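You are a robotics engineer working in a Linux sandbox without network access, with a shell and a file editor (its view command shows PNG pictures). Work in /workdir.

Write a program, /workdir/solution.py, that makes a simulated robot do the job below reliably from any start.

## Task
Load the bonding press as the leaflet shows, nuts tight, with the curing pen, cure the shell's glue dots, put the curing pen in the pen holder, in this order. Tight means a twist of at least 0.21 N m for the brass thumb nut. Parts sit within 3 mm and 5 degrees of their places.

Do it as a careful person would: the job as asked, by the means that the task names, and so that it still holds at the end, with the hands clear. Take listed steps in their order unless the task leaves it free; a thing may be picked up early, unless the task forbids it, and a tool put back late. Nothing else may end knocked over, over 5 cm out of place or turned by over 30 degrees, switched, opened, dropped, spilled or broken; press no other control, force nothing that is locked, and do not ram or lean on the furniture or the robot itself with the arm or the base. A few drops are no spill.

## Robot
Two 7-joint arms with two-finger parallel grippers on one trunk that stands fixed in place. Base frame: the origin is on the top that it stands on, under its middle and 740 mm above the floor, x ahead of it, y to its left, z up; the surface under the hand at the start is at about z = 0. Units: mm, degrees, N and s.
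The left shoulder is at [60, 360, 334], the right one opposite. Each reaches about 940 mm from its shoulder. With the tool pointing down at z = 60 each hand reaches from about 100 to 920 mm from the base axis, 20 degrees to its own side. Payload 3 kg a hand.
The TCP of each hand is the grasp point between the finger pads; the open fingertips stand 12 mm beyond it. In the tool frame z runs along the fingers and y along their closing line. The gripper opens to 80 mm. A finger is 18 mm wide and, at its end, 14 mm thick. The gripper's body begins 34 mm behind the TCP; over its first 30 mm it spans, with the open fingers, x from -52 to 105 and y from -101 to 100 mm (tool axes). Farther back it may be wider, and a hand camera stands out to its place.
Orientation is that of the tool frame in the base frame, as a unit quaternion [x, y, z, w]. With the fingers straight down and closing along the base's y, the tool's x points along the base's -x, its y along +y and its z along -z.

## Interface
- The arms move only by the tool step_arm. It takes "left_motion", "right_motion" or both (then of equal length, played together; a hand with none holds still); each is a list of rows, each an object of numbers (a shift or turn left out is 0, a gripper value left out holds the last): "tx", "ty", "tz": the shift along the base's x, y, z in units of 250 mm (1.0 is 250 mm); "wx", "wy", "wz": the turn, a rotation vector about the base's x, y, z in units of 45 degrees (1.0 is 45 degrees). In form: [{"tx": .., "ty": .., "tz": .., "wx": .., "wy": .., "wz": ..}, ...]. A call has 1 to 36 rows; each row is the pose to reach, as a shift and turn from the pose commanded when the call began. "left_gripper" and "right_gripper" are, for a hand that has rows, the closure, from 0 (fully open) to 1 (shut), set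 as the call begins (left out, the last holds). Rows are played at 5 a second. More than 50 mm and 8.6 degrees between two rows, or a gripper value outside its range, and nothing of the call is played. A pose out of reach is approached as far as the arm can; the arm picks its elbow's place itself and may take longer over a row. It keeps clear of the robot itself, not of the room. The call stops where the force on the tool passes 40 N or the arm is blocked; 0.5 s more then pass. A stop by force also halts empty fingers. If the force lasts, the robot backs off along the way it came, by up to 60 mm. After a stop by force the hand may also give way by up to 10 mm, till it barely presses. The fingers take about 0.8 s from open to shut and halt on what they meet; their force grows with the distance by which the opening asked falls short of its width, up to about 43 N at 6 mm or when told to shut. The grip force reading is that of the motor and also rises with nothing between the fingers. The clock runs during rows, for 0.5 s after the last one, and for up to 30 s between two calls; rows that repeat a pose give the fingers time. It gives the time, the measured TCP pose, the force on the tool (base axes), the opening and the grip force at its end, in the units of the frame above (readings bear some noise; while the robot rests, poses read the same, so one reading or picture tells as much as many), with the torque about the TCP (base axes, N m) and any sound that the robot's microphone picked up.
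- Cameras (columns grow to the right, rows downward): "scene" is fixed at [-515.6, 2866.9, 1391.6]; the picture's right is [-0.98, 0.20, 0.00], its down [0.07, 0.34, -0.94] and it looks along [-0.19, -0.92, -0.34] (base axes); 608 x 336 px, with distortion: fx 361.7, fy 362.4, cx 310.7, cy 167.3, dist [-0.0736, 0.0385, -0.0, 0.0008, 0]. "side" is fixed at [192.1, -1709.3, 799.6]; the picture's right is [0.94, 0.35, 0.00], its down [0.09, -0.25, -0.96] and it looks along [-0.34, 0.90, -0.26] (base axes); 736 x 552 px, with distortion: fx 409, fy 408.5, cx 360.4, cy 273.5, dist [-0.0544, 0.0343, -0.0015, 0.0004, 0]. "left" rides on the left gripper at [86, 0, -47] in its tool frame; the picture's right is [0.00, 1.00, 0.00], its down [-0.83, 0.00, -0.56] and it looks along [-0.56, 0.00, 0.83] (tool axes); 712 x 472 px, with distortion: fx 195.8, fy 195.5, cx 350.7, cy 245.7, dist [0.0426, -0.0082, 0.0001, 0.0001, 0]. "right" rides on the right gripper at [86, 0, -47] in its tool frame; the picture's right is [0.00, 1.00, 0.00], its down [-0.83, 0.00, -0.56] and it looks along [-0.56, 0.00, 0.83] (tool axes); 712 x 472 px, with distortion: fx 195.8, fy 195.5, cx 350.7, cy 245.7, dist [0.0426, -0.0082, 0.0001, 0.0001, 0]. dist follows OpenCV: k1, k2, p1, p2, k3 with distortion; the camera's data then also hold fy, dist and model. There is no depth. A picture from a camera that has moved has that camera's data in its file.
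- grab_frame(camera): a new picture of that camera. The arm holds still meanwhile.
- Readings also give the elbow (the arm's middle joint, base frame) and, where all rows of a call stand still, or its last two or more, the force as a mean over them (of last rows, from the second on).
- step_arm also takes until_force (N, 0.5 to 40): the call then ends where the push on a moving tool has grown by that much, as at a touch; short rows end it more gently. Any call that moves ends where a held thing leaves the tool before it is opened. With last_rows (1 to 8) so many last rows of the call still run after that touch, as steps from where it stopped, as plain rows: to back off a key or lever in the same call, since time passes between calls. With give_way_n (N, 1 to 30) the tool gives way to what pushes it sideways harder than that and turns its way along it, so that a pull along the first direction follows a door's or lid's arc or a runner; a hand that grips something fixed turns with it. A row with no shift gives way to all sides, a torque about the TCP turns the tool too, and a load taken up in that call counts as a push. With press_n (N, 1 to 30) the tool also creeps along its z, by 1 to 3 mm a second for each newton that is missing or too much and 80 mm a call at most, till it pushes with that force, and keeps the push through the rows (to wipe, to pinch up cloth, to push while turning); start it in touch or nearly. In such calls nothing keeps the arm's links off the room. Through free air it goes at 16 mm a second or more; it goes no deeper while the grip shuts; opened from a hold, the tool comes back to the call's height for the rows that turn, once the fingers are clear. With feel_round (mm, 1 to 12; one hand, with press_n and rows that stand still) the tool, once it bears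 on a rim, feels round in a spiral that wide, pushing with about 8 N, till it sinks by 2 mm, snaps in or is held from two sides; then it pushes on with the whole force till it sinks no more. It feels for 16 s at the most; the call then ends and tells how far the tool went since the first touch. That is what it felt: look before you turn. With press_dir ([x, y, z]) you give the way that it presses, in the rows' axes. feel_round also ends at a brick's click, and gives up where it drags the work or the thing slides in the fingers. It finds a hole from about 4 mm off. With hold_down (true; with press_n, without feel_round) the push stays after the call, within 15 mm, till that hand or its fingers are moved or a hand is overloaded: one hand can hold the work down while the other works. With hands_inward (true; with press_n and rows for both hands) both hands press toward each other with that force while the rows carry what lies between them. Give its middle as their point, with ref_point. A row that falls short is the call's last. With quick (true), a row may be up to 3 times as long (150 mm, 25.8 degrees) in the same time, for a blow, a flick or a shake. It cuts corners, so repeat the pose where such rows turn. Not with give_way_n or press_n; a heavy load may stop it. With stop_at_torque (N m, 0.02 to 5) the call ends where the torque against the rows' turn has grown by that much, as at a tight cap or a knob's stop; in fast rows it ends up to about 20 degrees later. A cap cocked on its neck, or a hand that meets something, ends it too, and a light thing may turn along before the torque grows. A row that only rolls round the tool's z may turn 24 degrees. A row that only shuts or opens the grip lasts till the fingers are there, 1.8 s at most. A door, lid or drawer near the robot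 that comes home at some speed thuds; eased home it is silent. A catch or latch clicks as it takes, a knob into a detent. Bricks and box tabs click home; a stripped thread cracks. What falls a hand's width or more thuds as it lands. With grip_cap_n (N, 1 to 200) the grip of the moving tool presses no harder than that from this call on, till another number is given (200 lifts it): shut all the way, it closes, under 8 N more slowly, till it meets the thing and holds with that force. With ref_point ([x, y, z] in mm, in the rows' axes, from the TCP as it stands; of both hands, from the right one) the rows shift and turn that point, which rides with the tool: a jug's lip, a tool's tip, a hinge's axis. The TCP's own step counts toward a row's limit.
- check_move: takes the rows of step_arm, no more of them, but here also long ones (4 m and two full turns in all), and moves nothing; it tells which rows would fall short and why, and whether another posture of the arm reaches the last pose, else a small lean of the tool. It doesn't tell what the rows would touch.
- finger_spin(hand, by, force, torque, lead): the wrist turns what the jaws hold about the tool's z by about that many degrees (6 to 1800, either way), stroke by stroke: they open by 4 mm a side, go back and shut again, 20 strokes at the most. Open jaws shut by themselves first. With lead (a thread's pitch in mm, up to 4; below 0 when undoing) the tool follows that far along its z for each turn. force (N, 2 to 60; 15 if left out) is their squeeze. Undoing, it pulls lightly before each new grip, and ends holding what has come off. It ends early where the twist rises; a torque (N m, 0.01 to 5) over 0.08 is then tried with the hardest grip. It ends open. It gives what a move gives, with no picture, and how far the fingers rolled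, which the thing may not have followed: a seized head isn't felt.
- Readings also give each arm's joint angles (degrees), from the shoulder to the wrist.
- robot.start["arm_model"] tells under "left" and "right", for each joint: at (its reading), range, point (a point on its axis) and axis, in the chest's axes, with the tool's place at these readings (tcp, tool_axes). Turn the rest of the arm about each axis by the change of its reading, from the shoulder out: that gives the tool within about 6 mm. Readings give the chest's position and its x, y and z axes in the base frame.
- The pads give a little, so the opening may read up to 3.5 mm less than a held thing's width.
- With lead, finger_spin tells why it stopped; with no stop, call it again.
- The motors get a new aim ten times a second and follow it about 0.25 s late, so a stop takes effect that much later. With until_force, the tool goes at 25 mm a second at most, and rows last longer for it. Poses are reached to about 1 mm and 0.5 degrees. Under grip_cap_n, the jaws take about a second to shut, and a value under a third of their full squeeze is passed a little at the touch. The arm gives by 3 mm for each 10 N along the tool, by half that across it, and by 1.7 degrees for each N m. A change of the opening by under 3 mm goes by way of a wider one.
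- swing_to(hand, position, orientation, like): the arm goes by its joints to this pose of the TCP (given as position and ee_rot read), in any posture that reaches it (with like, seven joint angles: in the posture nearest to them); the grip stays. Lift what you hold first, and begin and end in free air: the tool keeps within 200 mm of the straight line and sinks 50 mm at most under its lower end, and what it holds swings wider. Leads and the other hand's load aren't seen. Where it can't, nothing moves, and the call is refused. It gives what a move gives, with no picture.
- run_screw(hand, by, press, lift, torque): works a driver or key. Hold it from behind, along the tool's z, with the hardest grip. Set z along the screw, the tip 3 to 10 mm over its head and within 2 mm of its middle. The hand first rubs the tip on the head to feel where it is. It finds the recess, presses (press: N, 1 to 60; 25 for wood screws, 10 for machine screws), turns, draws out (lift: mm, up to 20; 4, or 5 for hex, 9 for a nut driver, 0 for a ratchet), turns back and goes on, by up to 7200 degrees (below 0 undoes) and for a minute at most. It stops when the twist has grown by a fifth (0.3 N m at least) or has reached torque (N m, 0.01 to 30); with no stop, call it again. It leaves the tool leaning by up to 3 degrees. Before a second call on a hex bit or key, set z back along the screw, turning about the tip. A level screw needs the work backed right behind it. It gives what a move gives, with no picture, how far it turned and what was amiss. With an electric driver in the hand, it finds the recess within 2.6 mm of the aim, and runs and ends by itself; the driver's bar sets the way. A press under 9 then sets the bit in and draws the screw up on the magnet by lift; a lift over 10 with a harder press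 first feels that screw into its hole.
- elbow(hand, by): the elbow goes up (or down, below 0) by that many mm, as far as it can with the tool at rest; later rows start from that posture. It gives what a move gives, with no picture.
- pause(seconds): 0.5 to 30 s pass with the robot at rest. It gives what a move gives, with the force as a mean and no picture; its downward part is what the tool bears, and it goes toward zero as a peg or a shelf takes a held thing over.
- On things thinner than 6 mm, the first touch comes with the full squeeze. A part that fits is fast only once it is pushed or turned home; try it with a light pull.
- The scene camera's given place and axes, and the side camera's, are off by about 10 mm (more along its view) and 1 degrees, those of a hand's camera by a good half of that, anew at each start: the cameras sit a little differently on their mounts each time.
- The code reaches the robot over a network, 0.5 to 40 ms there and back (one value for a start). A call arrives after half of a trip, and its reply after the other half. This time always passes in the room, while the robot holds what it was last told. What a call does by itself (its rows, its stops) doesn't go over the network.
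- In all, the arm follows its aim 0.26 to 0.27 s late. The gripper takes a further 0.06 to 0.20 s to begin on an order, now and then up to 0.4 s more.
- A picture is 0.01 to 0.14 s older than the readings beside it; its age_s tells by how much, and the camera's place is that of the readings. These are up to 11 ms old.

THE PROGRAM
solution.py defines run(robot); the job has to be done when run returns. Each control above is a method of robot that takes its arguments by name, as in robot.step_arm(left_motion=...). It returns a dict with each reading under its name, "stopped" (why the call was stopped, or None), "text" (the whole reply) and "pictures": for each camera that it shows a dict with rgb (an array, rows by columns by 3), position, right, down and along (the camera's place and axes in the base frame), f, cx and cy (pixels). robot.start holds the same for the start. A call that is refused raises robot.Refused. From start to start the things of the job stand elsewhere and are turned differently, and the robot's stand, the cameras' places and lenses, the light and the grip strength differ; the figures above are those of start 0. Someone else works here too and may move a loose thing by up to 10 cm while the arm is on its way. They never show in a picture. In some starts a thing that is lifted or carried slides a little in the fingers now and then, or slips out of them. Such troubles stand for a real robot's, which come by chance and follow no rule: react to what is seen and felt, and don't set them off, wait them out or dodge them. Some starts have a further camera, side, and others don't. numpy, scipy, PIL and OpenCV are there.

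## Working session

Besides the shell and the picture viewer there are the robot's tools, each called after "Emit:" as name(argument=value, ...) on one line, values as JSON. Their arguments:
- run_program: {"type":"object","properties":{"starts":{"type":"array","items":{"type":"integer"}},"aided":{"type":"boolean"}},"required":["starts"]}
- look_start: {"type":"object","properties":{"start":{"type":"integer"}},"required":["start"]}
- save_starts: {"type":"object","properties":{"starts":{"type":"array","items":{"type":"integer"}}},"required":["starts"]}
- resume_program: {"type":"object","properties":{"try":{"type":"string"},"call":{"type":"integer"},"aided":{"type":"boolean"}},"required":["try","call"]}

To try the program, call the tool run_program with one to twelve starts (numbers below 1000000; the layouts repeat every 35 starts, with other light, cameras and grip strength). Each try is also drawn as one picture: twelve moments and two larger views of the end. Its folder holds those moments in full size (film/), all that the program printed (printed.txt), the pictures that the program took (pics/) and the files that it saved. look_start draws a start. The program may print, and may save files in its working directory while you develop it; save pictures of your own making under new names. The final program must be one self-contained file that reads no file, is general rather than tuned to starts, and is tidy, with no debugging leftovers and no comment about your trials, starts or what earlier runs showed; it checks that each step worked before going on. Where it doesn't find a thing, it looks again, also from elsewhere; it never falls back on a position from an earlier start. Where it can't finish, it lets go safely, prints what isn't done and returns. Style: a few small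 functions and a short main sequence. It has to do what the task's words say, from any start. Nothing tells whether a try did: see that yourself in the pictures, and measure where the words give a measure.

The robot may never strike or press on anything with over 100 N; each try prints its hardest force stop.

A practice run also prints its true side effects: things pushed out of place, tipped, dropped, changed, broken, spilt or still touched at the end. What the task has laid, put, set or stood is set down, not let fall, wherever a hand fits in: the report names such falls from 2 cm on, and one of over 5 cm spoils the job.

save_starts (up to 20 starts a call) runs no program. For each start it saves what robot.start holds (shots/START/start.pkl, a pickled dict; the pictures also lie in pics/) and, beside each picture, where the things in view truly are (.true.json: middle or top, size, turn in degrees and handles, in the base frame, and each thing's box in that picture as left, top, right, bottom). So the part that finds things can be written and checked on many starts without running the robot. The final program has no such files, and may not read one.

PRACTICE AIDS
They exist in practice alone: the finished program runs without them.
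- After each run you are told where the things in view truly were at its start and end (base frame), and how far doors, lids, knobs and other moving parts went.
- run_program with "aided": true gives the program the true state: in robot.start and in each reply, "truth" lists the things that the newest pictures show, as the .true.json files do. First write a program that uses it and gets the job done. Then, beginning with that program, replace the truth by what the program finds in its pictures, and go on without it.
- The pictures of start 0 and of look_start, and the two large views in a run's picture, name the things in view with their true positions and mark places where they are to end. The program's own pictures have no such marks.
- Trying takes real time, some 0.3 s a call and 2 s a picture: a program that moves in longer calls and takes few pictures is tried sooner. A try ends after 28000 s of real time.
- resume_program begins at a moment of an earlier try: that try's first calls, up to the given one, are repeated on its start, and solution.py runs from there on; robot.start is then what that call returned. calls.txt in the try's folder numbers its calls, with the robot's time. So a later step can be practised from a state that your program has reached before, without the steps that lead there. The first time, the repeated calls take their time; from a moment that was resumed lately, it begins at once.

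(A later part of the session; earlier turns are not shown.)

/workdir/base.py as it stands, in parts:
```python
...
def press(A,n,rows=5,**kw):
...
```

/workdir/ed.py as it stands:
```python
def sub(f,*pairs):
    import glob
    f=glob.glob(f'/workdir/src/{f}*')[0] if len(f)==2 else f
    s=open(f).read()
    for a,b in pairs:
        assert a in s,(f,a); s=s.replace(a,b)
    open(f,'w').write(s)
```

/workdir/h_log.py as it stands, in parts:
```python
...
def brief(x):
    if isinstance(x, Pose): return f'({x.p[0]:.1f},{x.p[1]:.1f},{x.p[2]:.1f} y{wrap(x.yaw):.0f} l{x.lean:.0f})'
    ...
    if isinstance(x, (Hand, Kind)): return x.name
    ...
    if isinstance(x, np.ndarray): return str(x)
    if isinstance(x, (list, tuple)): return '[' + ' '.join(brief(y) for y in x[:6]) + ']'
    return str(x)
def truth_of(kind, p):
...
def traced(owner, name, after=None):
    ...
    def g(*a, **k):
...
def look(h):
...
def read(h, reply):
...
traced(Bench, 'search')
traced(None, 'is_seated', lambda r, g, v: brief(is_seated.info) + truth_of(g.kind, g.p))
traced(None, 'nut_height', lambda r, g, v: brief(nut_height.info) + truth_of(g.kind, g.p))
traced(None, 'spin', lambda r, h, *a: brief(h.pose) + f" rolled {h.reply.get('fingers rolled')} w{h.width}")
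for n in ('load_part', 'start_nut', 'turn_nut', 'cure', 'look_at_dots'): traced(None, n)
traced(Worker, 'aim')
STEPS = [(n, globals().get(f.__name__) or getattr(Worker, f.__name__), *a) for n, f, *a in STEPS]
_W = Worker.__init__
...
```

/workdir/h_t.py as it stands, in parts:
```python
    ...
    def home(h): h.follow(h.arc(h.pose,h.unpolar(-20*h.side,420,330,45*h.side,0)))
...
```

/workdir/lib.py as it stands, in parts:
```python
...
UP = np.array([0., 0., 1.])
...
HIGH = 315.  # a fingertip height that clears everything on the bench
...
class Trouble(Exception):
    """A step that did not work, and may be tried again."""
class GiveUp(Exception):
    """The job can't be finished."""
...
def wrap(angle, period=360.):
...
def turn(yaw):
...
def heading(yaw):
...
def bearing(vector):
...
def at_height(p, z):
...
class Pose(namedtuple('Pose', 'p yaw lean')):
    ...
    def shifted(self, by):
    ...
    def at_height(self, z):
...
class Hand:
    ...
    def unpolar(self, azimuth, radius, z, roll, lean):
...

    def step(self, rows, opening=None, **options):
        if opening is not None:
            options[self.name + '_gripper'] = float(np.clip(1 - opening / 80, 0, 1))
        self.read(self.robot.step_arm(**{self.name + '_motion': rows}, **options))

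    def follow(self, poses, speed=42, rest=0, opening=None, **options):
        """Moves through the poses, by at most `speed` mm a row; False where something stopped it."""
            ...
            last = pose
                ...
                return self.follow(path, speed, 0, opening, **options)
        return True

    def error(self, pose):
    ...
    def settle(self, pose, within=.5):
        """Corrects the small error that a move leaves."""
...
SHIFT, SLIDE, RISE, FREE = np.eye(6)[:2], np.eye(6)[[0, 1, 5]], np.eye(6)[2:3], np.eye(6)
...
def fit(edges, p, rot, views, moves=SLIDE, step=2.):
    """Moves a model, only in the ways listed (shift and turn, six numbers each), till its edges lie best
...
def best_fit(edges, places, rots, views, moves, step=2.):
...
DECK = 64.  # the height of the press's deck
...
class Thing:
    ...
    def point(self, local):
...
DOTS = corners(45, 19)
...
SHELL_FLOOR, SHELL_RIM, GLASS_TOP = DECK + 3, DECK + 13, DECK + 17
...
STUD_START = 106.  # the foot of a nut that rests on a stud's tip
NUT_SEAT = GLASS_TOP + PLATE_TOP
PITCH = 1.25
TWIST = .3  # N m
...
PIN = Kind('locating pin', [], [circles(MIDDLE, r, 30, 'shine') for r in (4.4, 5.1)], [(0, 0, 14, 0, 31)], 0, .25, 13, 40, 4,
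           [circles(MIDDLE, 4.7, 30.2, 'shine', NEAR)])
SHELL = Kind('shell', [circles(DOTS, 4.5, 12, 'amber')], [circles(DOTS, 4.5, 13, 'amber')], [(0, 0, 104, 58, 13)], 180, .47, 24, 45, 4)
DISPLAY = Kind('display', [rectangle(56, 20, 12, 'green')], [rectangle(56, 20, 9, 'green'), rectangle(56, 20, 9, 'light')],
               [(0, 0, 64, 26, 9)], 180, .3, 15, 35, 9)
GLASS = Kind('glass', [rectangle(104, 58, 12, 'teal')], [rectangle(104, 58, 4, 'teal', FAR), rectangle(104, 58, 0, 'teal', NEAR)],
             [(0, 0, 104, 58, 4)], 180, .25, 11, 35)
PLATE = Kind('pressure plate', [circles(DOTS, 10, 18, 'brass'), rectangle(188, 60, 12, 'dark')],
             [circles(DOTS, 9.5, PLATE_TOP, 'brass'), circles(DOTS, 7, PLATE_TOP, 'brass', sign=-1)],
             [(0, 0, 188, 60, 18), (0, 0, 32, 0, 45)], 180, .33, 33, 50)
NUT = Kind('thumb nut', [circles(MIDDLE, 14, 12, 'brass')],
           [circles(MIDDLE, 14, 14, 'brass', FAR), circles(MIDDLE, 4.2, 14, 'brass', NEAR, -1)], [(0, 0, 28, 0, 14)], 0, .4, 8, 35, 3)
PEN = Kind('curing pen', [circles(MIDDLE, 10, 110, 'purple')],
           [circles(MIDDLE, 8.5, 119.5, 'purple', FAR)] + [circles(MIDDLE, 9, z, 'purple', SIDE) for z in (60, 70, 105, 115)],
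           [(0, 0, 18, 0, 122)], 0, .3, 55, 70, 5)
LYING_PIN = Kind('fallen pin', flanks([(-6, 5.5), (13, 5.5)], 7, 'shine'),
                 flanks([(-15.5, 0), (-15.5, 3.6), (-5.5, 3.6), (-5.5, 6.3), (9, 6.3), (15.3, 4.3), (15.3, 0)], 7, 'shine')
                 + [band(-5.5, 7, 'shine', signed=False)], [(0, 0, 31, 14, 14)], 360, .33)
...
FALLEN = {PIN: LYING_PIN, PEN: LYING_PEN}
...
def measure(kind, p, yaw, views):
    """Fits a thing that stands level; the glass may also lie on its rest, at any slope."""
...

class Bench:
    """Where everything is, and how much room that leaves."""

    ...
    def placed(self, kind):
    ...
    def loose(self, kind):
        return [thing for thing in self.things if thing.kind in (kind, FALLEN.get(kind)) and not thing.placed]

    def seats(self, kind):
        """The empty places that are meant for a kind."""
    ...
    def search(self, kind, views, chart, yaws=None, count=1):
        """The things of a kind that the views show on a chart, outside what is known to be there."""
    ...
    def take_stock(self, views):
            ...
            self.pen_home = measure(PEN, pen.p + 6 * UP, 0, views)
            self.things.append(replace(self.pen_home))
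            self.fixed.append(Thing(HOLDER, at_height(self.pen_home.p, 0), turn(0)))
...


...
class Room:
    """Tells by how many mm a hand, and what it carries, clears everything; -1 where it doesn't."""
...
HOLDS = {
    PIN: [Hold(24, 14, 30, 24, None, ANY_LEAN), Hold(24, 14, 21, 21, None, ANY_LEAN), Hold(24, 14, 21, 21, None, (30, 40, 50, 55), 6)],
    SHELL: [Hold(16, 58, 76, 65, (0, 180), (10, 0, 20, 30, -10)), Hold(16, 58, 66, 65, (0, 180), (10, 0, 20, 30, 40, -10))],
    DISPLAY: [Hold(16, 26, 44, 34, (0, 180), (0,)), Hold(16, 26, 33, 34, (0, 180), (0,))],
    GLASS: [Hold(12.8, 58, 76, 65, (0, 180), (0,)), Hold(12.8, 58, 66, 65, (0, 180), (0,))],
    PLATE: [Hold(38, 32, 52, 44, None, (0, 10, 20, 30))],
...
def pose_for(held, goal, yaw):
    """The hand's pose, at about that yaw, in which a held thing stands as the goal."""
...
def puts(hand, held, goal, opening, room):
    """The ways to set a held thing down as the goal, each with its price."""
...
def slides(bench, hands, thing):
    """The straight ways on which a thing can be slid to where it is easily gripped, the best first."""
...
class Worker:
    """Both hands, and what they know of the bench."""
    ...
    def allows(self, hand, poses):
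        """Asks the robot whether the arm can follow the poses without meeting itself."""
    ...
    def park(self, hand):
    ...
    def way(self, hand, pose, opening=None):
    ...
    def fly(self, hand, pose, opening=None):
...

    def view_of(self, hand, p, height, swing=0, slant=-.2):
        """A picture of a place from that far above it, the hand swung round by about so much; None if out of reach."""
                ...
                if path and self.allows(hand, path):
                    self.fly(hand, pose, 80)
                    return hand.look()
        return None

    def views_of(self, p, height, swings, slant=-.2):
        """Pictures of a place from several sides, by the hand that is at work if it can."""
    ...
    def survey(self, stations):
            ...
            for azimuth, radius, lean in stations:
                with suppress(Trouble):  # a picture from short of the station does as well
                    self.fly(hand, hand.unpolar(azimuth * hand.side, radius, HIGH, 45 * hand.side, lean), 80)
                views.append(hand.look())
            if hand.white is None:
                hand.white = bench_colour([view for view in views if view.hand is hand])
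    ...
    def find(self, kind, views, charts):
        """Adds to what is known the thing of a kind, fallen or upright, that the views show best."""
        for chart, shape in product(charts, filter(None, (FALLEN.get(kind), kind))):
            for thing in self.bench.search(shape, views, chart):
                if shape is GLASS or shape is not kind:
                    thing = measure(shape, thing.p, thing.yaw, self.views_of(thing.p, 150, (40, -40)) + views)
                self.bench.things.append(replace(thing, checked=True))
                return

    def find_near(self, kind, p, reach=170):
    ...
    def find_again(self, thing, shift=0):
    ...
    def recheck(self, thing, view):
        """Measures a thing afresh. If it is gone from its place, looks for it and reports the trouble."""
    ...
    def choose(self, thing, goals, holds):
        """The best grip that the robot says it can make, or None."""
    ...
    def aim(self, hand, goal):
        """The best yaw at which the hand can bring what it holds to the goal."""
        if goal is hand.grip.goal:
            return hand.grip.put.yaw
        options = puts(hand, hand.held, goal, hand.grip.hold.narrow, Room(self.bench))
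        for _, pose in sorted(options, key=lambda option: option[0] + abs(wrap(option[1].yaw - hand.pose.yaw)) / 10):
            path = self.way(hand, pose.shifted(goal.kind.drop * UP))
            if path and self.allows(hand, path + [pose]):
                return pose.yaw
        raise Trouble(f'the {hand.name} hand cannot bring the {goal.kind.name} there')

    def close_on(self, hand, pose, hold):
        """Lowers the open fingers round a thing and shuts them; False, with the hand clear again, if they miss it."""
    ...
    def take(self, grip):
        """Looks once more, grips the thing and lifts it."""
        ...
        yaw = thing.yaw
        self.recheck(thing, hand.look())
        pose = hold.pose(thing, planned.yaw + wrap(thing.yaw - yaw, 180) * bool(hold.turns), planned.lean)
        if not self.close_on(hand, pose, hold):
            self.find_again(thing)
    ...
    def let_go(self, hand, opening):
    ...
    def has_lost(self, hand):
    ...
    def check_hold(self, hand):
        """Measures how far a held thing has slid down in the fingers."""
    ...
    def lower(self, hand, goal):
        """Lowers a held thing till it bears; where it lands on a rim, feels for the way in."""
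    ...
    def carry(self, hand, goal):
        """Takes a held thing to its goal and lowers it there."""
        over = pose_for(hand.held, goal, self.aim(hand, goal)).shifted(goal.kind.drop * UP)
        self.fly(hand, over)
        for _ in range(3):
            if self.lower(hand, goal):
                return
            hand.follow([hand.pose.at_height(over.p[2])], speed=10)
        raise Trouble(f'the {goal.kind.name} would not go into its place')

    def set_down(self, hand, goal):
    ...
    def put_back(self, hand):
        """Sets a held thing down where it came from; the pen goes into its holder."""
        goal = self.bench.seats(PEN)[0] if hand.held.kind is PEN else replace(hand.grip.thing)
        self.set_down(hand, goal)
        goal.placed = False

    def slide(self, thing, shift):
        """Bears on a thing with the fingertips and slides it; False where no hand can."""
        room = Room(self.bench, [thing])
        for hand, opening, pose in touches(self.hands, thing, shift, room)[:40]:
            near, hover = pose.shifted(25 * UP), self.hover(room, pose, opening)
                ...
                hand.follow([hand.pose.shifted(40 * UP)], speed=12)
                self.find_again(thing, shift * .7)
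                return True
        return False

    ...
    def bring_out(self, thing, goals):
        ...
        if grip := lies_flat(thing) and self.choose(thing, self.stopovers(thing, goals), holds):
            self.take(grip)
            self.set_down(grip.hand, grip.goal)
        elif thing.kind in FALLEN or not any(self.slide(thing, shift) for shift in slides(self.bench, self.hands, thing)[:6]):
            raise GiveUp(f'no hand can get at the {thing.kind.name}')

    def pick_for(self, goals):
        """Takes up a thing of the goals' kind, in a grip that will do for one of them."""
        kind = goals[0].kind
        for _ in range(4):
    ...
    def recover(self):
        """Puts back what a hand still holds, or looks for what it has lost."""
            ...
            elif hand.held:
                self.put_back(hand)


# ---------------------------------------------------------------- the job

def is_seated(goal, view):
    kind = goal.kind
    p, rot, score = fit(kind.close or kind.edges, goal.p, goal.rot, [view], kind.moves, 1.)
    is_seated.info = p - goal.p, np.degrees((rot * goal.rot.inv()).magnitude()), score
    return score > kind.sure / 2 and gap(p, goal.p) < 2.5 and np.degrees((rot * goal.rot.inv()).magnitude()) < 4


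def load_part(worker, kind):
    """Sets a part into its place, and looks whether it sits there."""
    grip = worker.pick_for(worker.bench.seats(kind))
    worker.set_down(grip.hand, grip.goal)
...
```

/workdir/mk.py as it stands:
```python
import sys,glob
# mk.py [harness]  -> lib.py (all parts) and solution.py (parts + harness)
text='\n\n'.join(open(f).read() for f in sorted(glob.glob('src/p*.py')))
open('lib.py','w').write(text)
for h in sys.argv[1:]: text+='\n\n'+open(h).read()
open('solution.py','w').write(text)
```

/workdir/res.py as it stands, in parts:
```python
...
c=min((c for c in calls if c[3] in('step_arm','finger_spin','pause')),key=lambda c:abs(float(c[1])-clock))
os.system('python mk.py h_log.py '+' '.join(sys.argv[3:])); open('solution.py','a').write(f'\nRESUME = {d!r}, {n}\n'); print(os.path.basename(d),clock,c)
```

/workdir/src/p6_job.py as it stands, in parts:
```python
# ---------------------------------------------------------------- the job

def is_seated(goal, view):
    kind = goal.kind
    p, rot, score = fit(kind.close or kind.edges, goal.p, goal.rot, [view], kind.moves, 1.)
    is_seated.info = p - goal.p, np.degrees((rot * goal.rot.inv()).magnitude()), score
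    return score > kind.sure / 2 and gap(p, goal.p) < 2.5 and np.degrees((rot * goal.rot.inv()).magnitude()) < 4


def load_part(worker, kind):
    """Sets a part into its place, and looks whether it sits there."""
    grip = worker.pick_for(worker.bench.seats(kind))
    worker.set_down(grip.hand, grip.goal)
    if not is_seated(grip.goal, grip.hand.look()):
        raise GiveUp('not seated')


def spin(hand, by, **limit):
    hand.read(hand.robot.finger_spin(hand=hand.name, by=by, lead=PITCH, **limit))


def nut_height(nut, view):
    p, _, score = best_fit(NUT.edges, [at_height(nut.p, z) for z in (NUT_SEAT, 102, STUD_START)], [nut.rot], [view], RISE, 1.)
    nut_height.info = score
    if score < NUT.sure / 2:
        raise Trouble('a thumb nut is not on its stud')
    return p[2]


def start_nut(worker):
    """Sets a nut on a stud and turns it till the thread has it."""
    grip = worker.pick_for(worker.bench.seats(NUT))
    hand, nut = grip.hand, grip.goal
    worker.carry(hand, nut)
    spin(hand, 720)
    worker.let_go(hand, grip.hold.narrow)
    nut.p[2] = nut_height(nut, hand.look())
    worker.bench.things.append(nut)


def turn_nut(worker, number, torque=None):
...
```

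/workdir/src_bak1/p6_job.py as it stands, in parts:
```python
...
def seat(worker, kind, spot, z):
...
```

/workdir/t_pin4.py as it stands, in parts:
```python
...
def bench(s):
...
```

View /workdir/v/a.png

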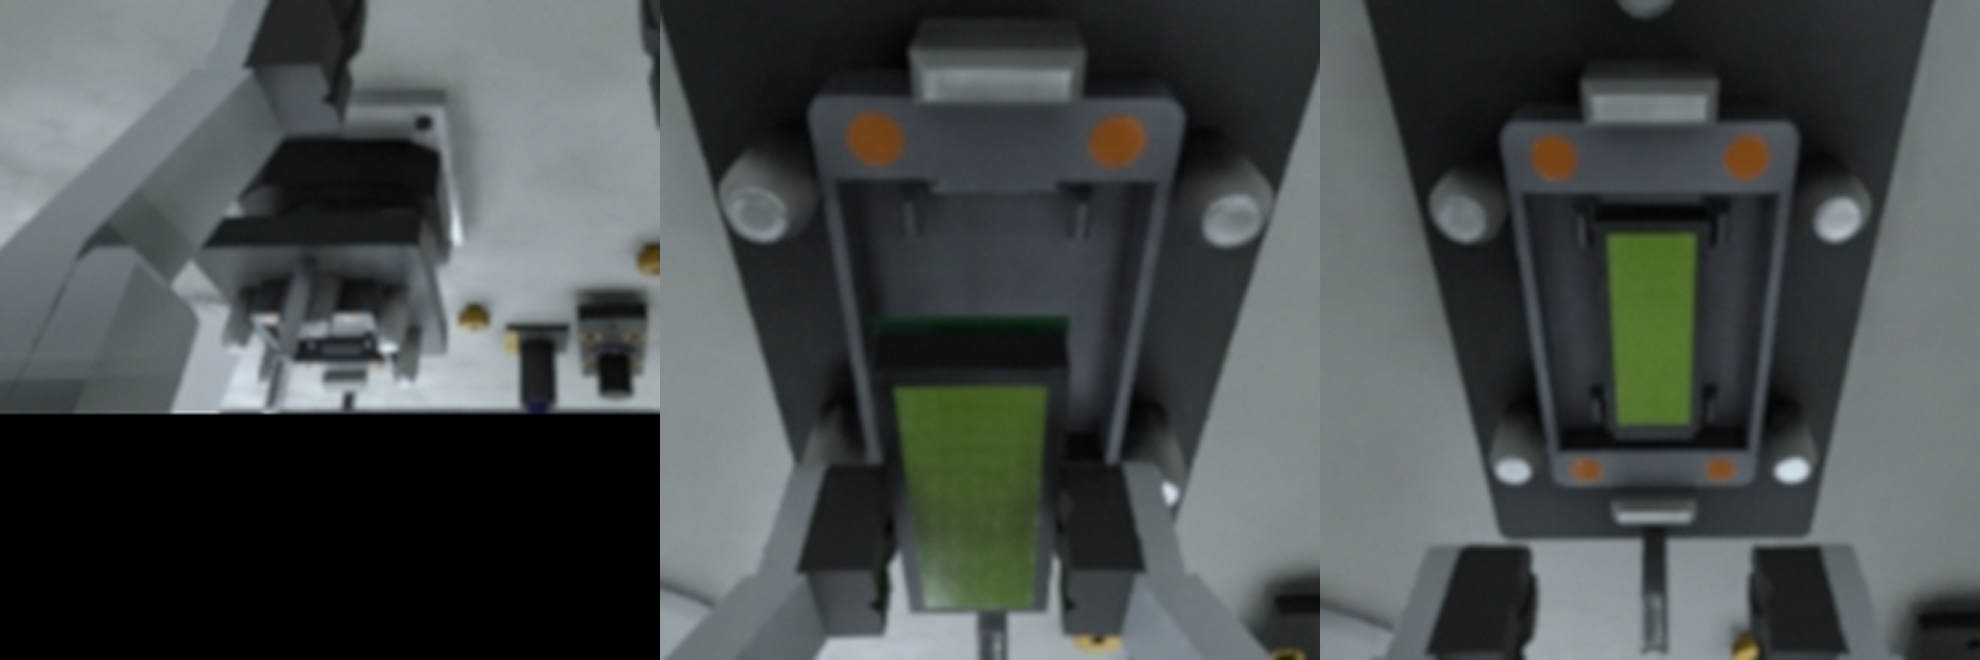

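```bash
cd /workdir && python - <<'E'
from ed import sub
sub('p1',("""        self.read(self.robot.step_arm(**{self.name + '_motion': rows}, **options))
""","""        self.call(self.robot.step_arm, **{self.name + '_motion': rows}, **options)
"""),
("""    def step(self, rows""","""    def call(self, control, **arguments):
        try:
            self.read(control(**arguments))
        except self.robot.Refused as refusal:
            raise Trouble(f'the robot refused a move: {refusal}') from refusal

    def step(self, rows"""))
sub('p3',("""if thing.kind in (kind, FALLEN.get(kind)) and not thing.placed]""","""if thing.kind in (kind, FALLEN.get(kind)) and (kind is PEN or not thing.placed)]"""),
("self.things.append(replace(self.pen_home))","self.things.append(replace(self.pen_home, placed=True))"),
("""class Bench:
""","""def measure_at(seat, views):
    \"\"\"Fits a part at its place or close to it; the display may have come to rest aslant.\"\"\"
    kind, edges = seat.kind, seat.kind.close or seat.kind.edges
    p, rot, score = fit(edges, seat.p, seat.rot, views, kind.moves, 1. if len(views) < 2 else 3.)
    return Thing(kind, *fit(edges, p, rot, views, FREE, .5)) if kind is DISPLAY else Thing(kind, p, rot, score)


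def sits_in(thing, seat):
    return (thing.score > thing.kind.sure / 2 and np.linalg.norm(thing.p - seat.p) < 2.5
            and np.degrees((thing.rot * seat.rot.inv()).magnitude()) < 4)


class Bench:
"""))
sub('p5',("""        for chart, shape in product(charts, filter(None, (FALLEN.get(kind), kind))):
            for thing in self.bench.search(shape, views, chart):
                if shape is GLASS or shape is not kind:
                    thing = measure(shape, thing.p, thing.yaw, self.views_of(thing.p, 150, (40, -40)) + views)
                self.bench.things.append(replace(thing, checked=True))
                return
""","""        shapes = filter(None, (kind, FALLEN.get(kind)))
        if found := [thing for shape, chart in product(shapes, charts) for thing in self.bench.search(shape, views, chart)]:
            thing = max(found, key=lambda thing: thing.score + .2 * (thing.kind is not kind))
            if thing.kind in (GLASS, LYING_PIN):
                p = at_height(thing.p, 0) if thing.p[2] < DECK / 2 else thing.p
                thing = measure(thing.kind, p, thing.yaw, self.views_of(p, 150, (40, -40)) + views)
            self.bench.things.append(replace(thing, checked=True))
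"""),
("""                    self.fly(hand, pose, 80)
                    return hand.look()
""","""                    return self.look_from(hand, pose)
"""),
("""                with suppress(Trouble):  # a picture from short of the station does as well
                    self.fly(hand, hand.unpolar(azimuth * hand.side, radius, HIGH, 45 * hand.side, lean), 80)
                views.append(hand.look())
""","""                views.append(self.look_from(hand, hand.unpolar(azimuth * hand.side, radius, HIGH, 45 * hand.side, lean)))
"""),
("""    def view_of(self""","""    def look_from(self, hand, pose):
        with suppress(Trouble):  # a picture from short of that pose does as well
            self.fly(hand, pose, 80)
        return hand.look()

    def view_of(self"""),
("""        \"\"\"The best yaw at which the hand can bring what it holds to the goal.\"\"\"
        if goal is hand.grip.goal:
            return hand.grip.put.yaw
        options = puts(hand, hand.held, goal, hand.grip.hold.narrow, Room(self.bench))
        for _, pose in sorted(options, key=lambda option: option[0] + abs(wrap(option[1].yaw - hand.pose.yaw)) / 10):
            path = self.way(hand, pose.shifted(goal.kind.drop * UP))
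            if path and self.allows(hand, path + [pose]):
                return pose.yaw
        raise Trouble(f'the {hand.name} hand cannot bring the {goal.kind.name} there')
""","""        \"\"\"The best pose in which the hand can bring what it holds to the goal, or None.\"\"\"
        for end, planned in (hand.grip.goal, hand.grip.put), (hand.grip.thing, hand.grip.take):
            if goal.kind is end.kind and np.linalg.norm(goal.p - end.p) < 3:
                return pose_for(hand.held, goal, planned.yaw)
        options = puts(hand, hand.held, goal, hand.grip.hold.narrow, Room(self.bench))
        for _, pose in sorted(options, key=lambda option: option[0] + abs(wrap(option[1].yaw - hand.pose.yaw)) / 10):
            path = self.way(hand, pose.shifted(goal.kind.drop * UP))
            if path and self.allows(hand, path + [pose]):
                return pose
        return None

    def bring_over(self, hand, goal):
        if not (pose := self.aim(hand, goal)):
            raise Trouble(f'the {hand.name} hand cannot bring the {goal.kind.name} there')
        self.fly(hand, pose.shifted(goal.kind.drop * UP))
"""),
("""        over = pose_for(hand.held, goal, self.aim(hand, goal)).shifted(goal.kind.drop * UP)
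        self.fly(hand, over)
        for _ in range(3):
            if self.lower(hand, goal):
                return
            hand.follow([hand.pose.at_height(over.p[2])], speed=10)
""","""        self.bring_over(hand, goal)
        height = hand.p[2]
        for _ in range(3):
            if self.lower(hand, goal):
                return
            hand.follow([hand.pose.at_height(height)], speed=10)
"""),
("""        goal = self.bench.seats(PEN)[0] if hand.held.kind is PEN else replace(hand.grip.thing)
        self.set_down(hand, goal)
        goal.placed = False
""","""        self.set_down(hand, self.bench.seats(PEN)[0] if hand.held.kind is PEN else hand.grip.thing)
"""),
("""                self.recheck(thing, hand.look())
                hand.follow([near], speed=25)
""","""                if not thing.placed:
                    self.recheck(thing, hand.look())
                hand.follow([near], speed=25)
"""),
("""                self.find_again(thing, shift * .7)
                return True
""","""                return True
"""),
("""            self.take(grip)
            self.set_down(grip.hand, grip.goal)
        elif thing.kind in FALLEN or not any(self.slide(thing, shift) for shift in slides(self.bench, self.hands, thing)[:6]):
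            raise GiveUp(f'no hand can get at the {thing.kind.name}')
""","""            self.take(grip)
            return self.set_down(grip.hand, grip.goal)
        if thing.kind not in FALLEN and thing.p[2] < DECK / 2:
            for shift in slides(self.bench, self.hands, thing)[:6]:
                if self.slide(thing, shift):
                    return self.find_again(thing, shift * .7)
        raise GiveUp(f'no hand can get at the {thing.kind.name}')
"""),
("""        room = Room(self.bench, [thing])
        for hand, opening, pose in touches""","""        room = Room(self.bench, [thing, *(self.bench.placed(thing.kind) if thing.placed else [])])
        for hand, opening, pose in touches"""),
("""                self.put_back(hand)
""","""                self.put_back(hand)

    def finish(self):
        \"\"\"Lets go of anything that is still held, and takes the hands out of the way.\"\"\"
        for hand in self.hands:
            with suppress(Trouble):
                if hand.held and not self.has_lost(hand):
                    self.put_back(hand)
            with suppress(Trouble):
                if hand.held:
                    hand.follow([hand.pose.at_height(0)], speed=5, until_force=3)
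                    self.let_go(hand, hand.grip.hold.narrow)
                if not hand.parked:
                    self.park(hand)
"""))
open('src/p6_job.py','w').write('''# ---------------------------------------------------------------- the job

def place(worker, hand, seat):
    """Sets a held thing into its place and looks whether it sits there. A flat part that is a little off is pushed home."""
    worker.set_down(hand, seat)
    if sits_in(measure_at(seat, [hand.look()]), seat):
        return
    for _ in range(4):
        thing = replace(measure_at(seat, worker.views_of(seat.p, 170, (0, 60, -60))), placed=True)
        if sits_in(thing, seat):
            return
        shift = at_height(seat.p - thing.p, 0) + heading(bearing(seat.p - thing.p))
        if not (seat.kind.period and thing.score > seat.kind.sure / 2 and worker.slide(thing, shift)):
            break
    worker.find_again(seat)
    raise Trouble(f'the {seat.kind.name} does not sit in its place')


def load(worker, kind):
    while seats := worker.bench.seats(kind):
        grip = worker.pick_for(seats)
        place(worker, grip.hand, grip.goal)


def spin(hand, by, **limit):
    hand.call(hand.robot.finger_spin, hand=hand.name, by=by, lead=PITCH, **limit)


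def measure_nut(worker, hand, nut):
    """Lets go of a nut and sees how far down its stud it is."""
    worker.let_go(hand, hand.width)
    places = [at_height(nut.p, z) for z in (NUT_SEAT, 102, STUD_START)]
    p, _, score = best_fit(NUT.edges, places, [nut.rot], [hand.look()], RISE, 1.)
    measure_nut.info = p, score
    if score < NUT.sure / 2:
        worker.find_again(nut)
        raise Trouble('a thumb nut is not on its stud')
    nut.p = p


def start_nut(worker):
    """Sets a nut on a stud and turns it till the thread has it."""
    grip = worker.pick_for(worker.bench.seats(NUT))
    hand, nut = grip.hand, grip.goal
    worker.carry(hand, nut)
    spin(hand, 540)
    worker.bench.things.append(nut)
    measure_nut(worker, hand, nut)


def turn_nut(worker, number, torque=None):
    """Tightens a nut; without a torque, only runs it down to just above the plate."""
    nut = worker.bench.placed(NUT)[number]
    grip = worker.choose(nut, [nut], HOLDS[NUT])
    if not grip:
        raise GiveUp('no hand can get at a thumb nut')
    hand = grip.hand
    worker.fly(hand, grip.take.shifted(40 * UP), grip.hold.wide)
    if not worker.close_on(hand, grip.take, grip.hold):
        raise Trouble('the fingers did not get hold of a thumb nut')
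    if torque:
        for _ in range(3):
            spin(hand, 1080, torque=torque)
            if hand.stopped:
                break
    else:
        spin(hand, max(6, (nut.p[2] - NUT_SEAT - 1) / PITCH * 360))
    measure_nut(worker, hand, nut)


def amber_dots(worker):
    views = [view for x in (45, -45) for view in worker.views_of(worker.bench.press.point([x, 0, SHELL_RIM]), 160, (0,), 0)]
    return []


def shine_on(worker, hand, spot):
    """Holds the pen's tip over a glue dot."""
    worker.bring_over(hand, spot)
    worker.check_hold(hand)
    pose = pose_for(hand.held, spot, hand.pose.yaw)
    hand.follow([pose], speed=8, until_force=4)
    hand.settle(pose)
    hand.call(worker.robot.pause, seconds=4.5)
    hand.look()
    hand.follow([pose.shifted(35 * UP)], speed=15)


def cure(worker):
    amber_dots(worker)
    dots = DOTS
    for _ in range(3):
        load(worker, PEN)
        spots = [Thing(PEN, worker.bench.press.point([*dot, NUT_SEAT + 10]), turn(0)) for dot in dots]
        hand = worker.pick_for(spots[:1]).hand
        for spot in spots:
            shine_on(worker, hand, spot)
        place(worker, hand, worker.bench.seats(PEN)[0])
        if not (dots := amber_dots(worker)):
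            return
    raise GiveUp('a glue dot stays amber')


STEPS = [('finding the press and the parts', Worker.get_bearings),
         *((f'loading the {kind.name}' + 's' * (kind is PIN), load, kind) for kind in (PIN, SHELL, DISPLAY, GLASS, PLATE)),
         ('starting the first nut', start_nut),
         ('running it down', turn_nut, 0),
         ('starting the second nut', start_nut),
         *(('tightening a nut', turn_nut, number, TWIST) for number in (1, 0, 1)),
         ('curing the glue dots', cure)]


def retry(worker, step, *arguments):
    for _ in range(10):
        try:
            worker.recover()
            return step(worker, *arguments)
        except Trouble as trouble:
            print('Trying again:', trouble)
    raise GiveUp('it kept going wrong')


def run(robot):
    worker = Worker(robot)
    for number, (_, *step) in enumerate(STEPS):
        try:
            retry(worker, *step)
        except GiveUp as reason:
            print(f'Stopped, since {reason}. Not done:', ', '.join(name for name, *_ in STEPS[number:]))
            break
    worker.finish()
''')
sub('h_log.py',("""traced(None, 'is_seated', lambda r, g, v: brief(is_seated.info) + truth_of(g.kind, g.p))
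traced(None, 'nut_height', lambda r, g, v: brief(nut_height.info) + truth_of(g.kind, g.p))
""","""traced(None, 'measure_at', lambda r, g, v: f'off {r.p - g.p} ' + truth_of(g.kind, g.p))
traced(None, 'measure_nut', lambda r, w, h, g: brief(measure_nut.info) + truth_of(g.kind, g.p))
"""),("('load_part', 'start_nut', 'turn_nut', 'cure', 'look_at_dots')","('load', 'start_nut', 'turn_nut', 'cure', 'amber_dots')"),("traced(Worker, 'aim')\n",""),
("if isinstance(x, (list, tuple)): return '[' + ' '.join(brief(y) for y in x[:6]) + ']'","if isinstance(x, (list, tuple)): return '[' + ' '.join(brief(y) for y in x[:1 if x and isinstance(x[0], Thing) and not x[0].score else 6]) + ']'"))
E
cat > lg <<'E'
#!/bin/bash
# lg run [from-pattern] [width]
grep -v "^ *[0-9]* *search\|check_hold \(left\|right\)$\| take \[\| recheck <\| measure_at <\| lower \(left\|right\)\|STATE\| measure_nut " runs/$1*/log.txt | sed -n "/${2:-.}/,\$p" | sed 's/locating //; s/: it sank and bears again.*/ sank/' | cut -c1-${3:-170}
E
python mk.py h_log.py; python -c "import solution"; rm log.txt
```

```text
(no output)
```

Emit:
run_program(starts=[1,5], aided=true)

```text
start 1: the program ran to its end; ended at 1180 s after 577 calls; force stops 5, the hardest at 55 N; side effects: none; picture: runs/028_start1/film.png
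truly, at the start (base frame, mm): locating pin middle [354.0, 215.0, 16.0], turned -32.0 degrees; locating pin middle [407.0, 36.0, 16.0], turned -37.0 degrees; grey cover shell middle [254.0, 514.0, 7.0], turned 31.0 degrees; green display middle [419.0, 154.0, 5.0], turned 2.0 degrees; cover glass middle [440.0, 351.0, 16.0], turned -81.0 degrees; black pressure plate middle [137.0, -143.0, 23.0], turned -69.0 degrees; brass thumb nut middle [471.0, -1.0, 7.0], turned -20.0 degrees; brass thumb nut middle [408.0, -184.0, 7.0], turned -163.0 degrees; curing pen middle [390.0, -320.0, 67.0], turned -90.0 degrees; pen holder top [390.0, -320.0, 6.0], turned -90.0 degrees; leaflet middle [642.0, 55.0, 133.0], turned -83.0 degrees
truly, at the end (base frame, mm): locating pin middle [238.0, 14.0, 70.0], turned -75.0 degrees; locating pin middle [312.0, 86.0, 70.0], turned -15.0 degrees; locating pin middle [239.0, 86.0, 70.0], turned 15.0 degrees; locating pin middle [312.0, 14.0, 70.0], turned -79.0 degrees; grey cover shell middle [276.0, 49.0, 70.0], turned -90.0 degrees; green display middle [276.0, 49.0, 72.0], turned 89.0 degrees; cover glass middle [275.0, 50.0, 79.0], turned -90.0 degrees; black pressure plate middle [275.0, 51.0, 104.0], turned -90.0 degrees; brass thumb nut middle [275.0, -28.0, 107.0], turned -46.0 degrees; brass thumb nut middle [275.0, 128.0, 105.0], turned 59.0 degrees; curing pen middle [390.0, -319.0, 67.0], turned -90.0 degrees; pen holder top [390.0, -320.0, 6.0], turned -90.0 degrees; leaflet middle [642.0, 55.0, 133.0], turned -83.0 degrees
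Trying again: the locating pin is not where it was
Trying again: the locating pin is not where it was
Trying again: the right hand could not get to [ 390. -319.  217.]

start 5: the program ran to its end; ended at 858 s after 712 calls; force stops 12, the hardest at 59 N; side effects: none; picture: runs/028_start5/film.png
truly, at the start (base frame, mm): locating pin middle [370.0, 189.0, 16.0], turned 91.0 degrees; locating pin middle [431.0, 37.0, 16.0], turned 81.0 degrees; locating pin middle [475.0, 56.0, 16.0], turned 115.0 degrees; locating pin middle [326.0, 157.0, 16.0], turned -51.0 degrees; grey cover shell middle [365.0, 337.0, 7.0], turned 68.0 degrees; green display middle [537.0, 350.0, 5.0], turned -67.0 degrees; cover glass middle [455.0, 330.0, 16.0], turned -90.0 degrees; black pressure plate middle [168.0, -137.0, 23.0], turned -11.0 degrees; brass thumb nut middle [209.0, -299.0, 7.0], turned -7.0 degrees; brass thumb nut middle [492.0, -345.0, 7.0], turned -51.0 degrees; curing pen middle [390.0, -320.0, 67.0], turned -90.0 degrees; pen holder top [390.0, -320.0, 6.0], turned -90.0 degrees; leaflet middle [635.0, 72.0, 133.0], turned -98.0 degrees
truly, at the end (base frame, mm): locating pin middle [312.0, 14.0, 70.0], turned 61.0 degrees; locating pin middle [238.0, 86.0, 70.0], turned -144.0 degrees; locating pin middle [312.0, 86.0, 70.0], turned -139.0 degrees; locating pin middle [238.0, 14.0, 70.0], turned -22.0 degrees; grey cover shell middle [275.0, 50.0, 71.0], turned -90.0 degrees; green display middle [274.0, 49.0, 72.0], turned -90.0 degrees; cover glass middle [276.0, 50.0, 79.0], turned -90.0 degrees; black pressure plate middle [276.0, 51.0, 103.0], turned 90.0 degrees; brass thumb nut middle [275.0, -28.0, 108.0], turned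 73.0 degrees; brass thumb nut middle [275.0, 128.0, 112.0], turned -76.0 degrees; curing pen middle [390.0, -320.0, 67.0], turned -90.0 degrees; pen holder top [390.0, -320.0, 6.0], turned -90.0 degrees; leaflet middle [635.0, 72.0, 133.0], turned -98.0 degrees
Trying again: the fingers did not get hold of the shell
Trying again: the thumb nut slipped out of the fingers
Trying again: the right hand could not get to [ 360. -125.   51.]
Trying again: a thumb nut is not on its stud
Trying again: the right hand could not get to [ 360. -124.   51.]
Trying again: the right hand could not get to [274. 127. 149.]
Trying again: the right hand could not get to [274. 127. 149.]
Trying again: the right hand could not get to [274. 127. 149.]
Trying again: the right hand could not get to [274. 127. 149.]
Trying again: the right hand could not get to [274. 127. 149.]
Trying again: the right hand could not get to [274. 127. 149.]
Trying again: the right hand could not get to [274. 127. 149.]
Stopped, since it kept going wrong. Not done: starting the second nut, tightening a nut, tightening a nut, tightening a nut, curing the glue dots
```

```bash
cd /workdir; tail -1 runs/028*/log.txt; ./lg 028_start1 "load pin" | grep -v "choose"
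```

```text
tail: option used in invalid context -- 1
```

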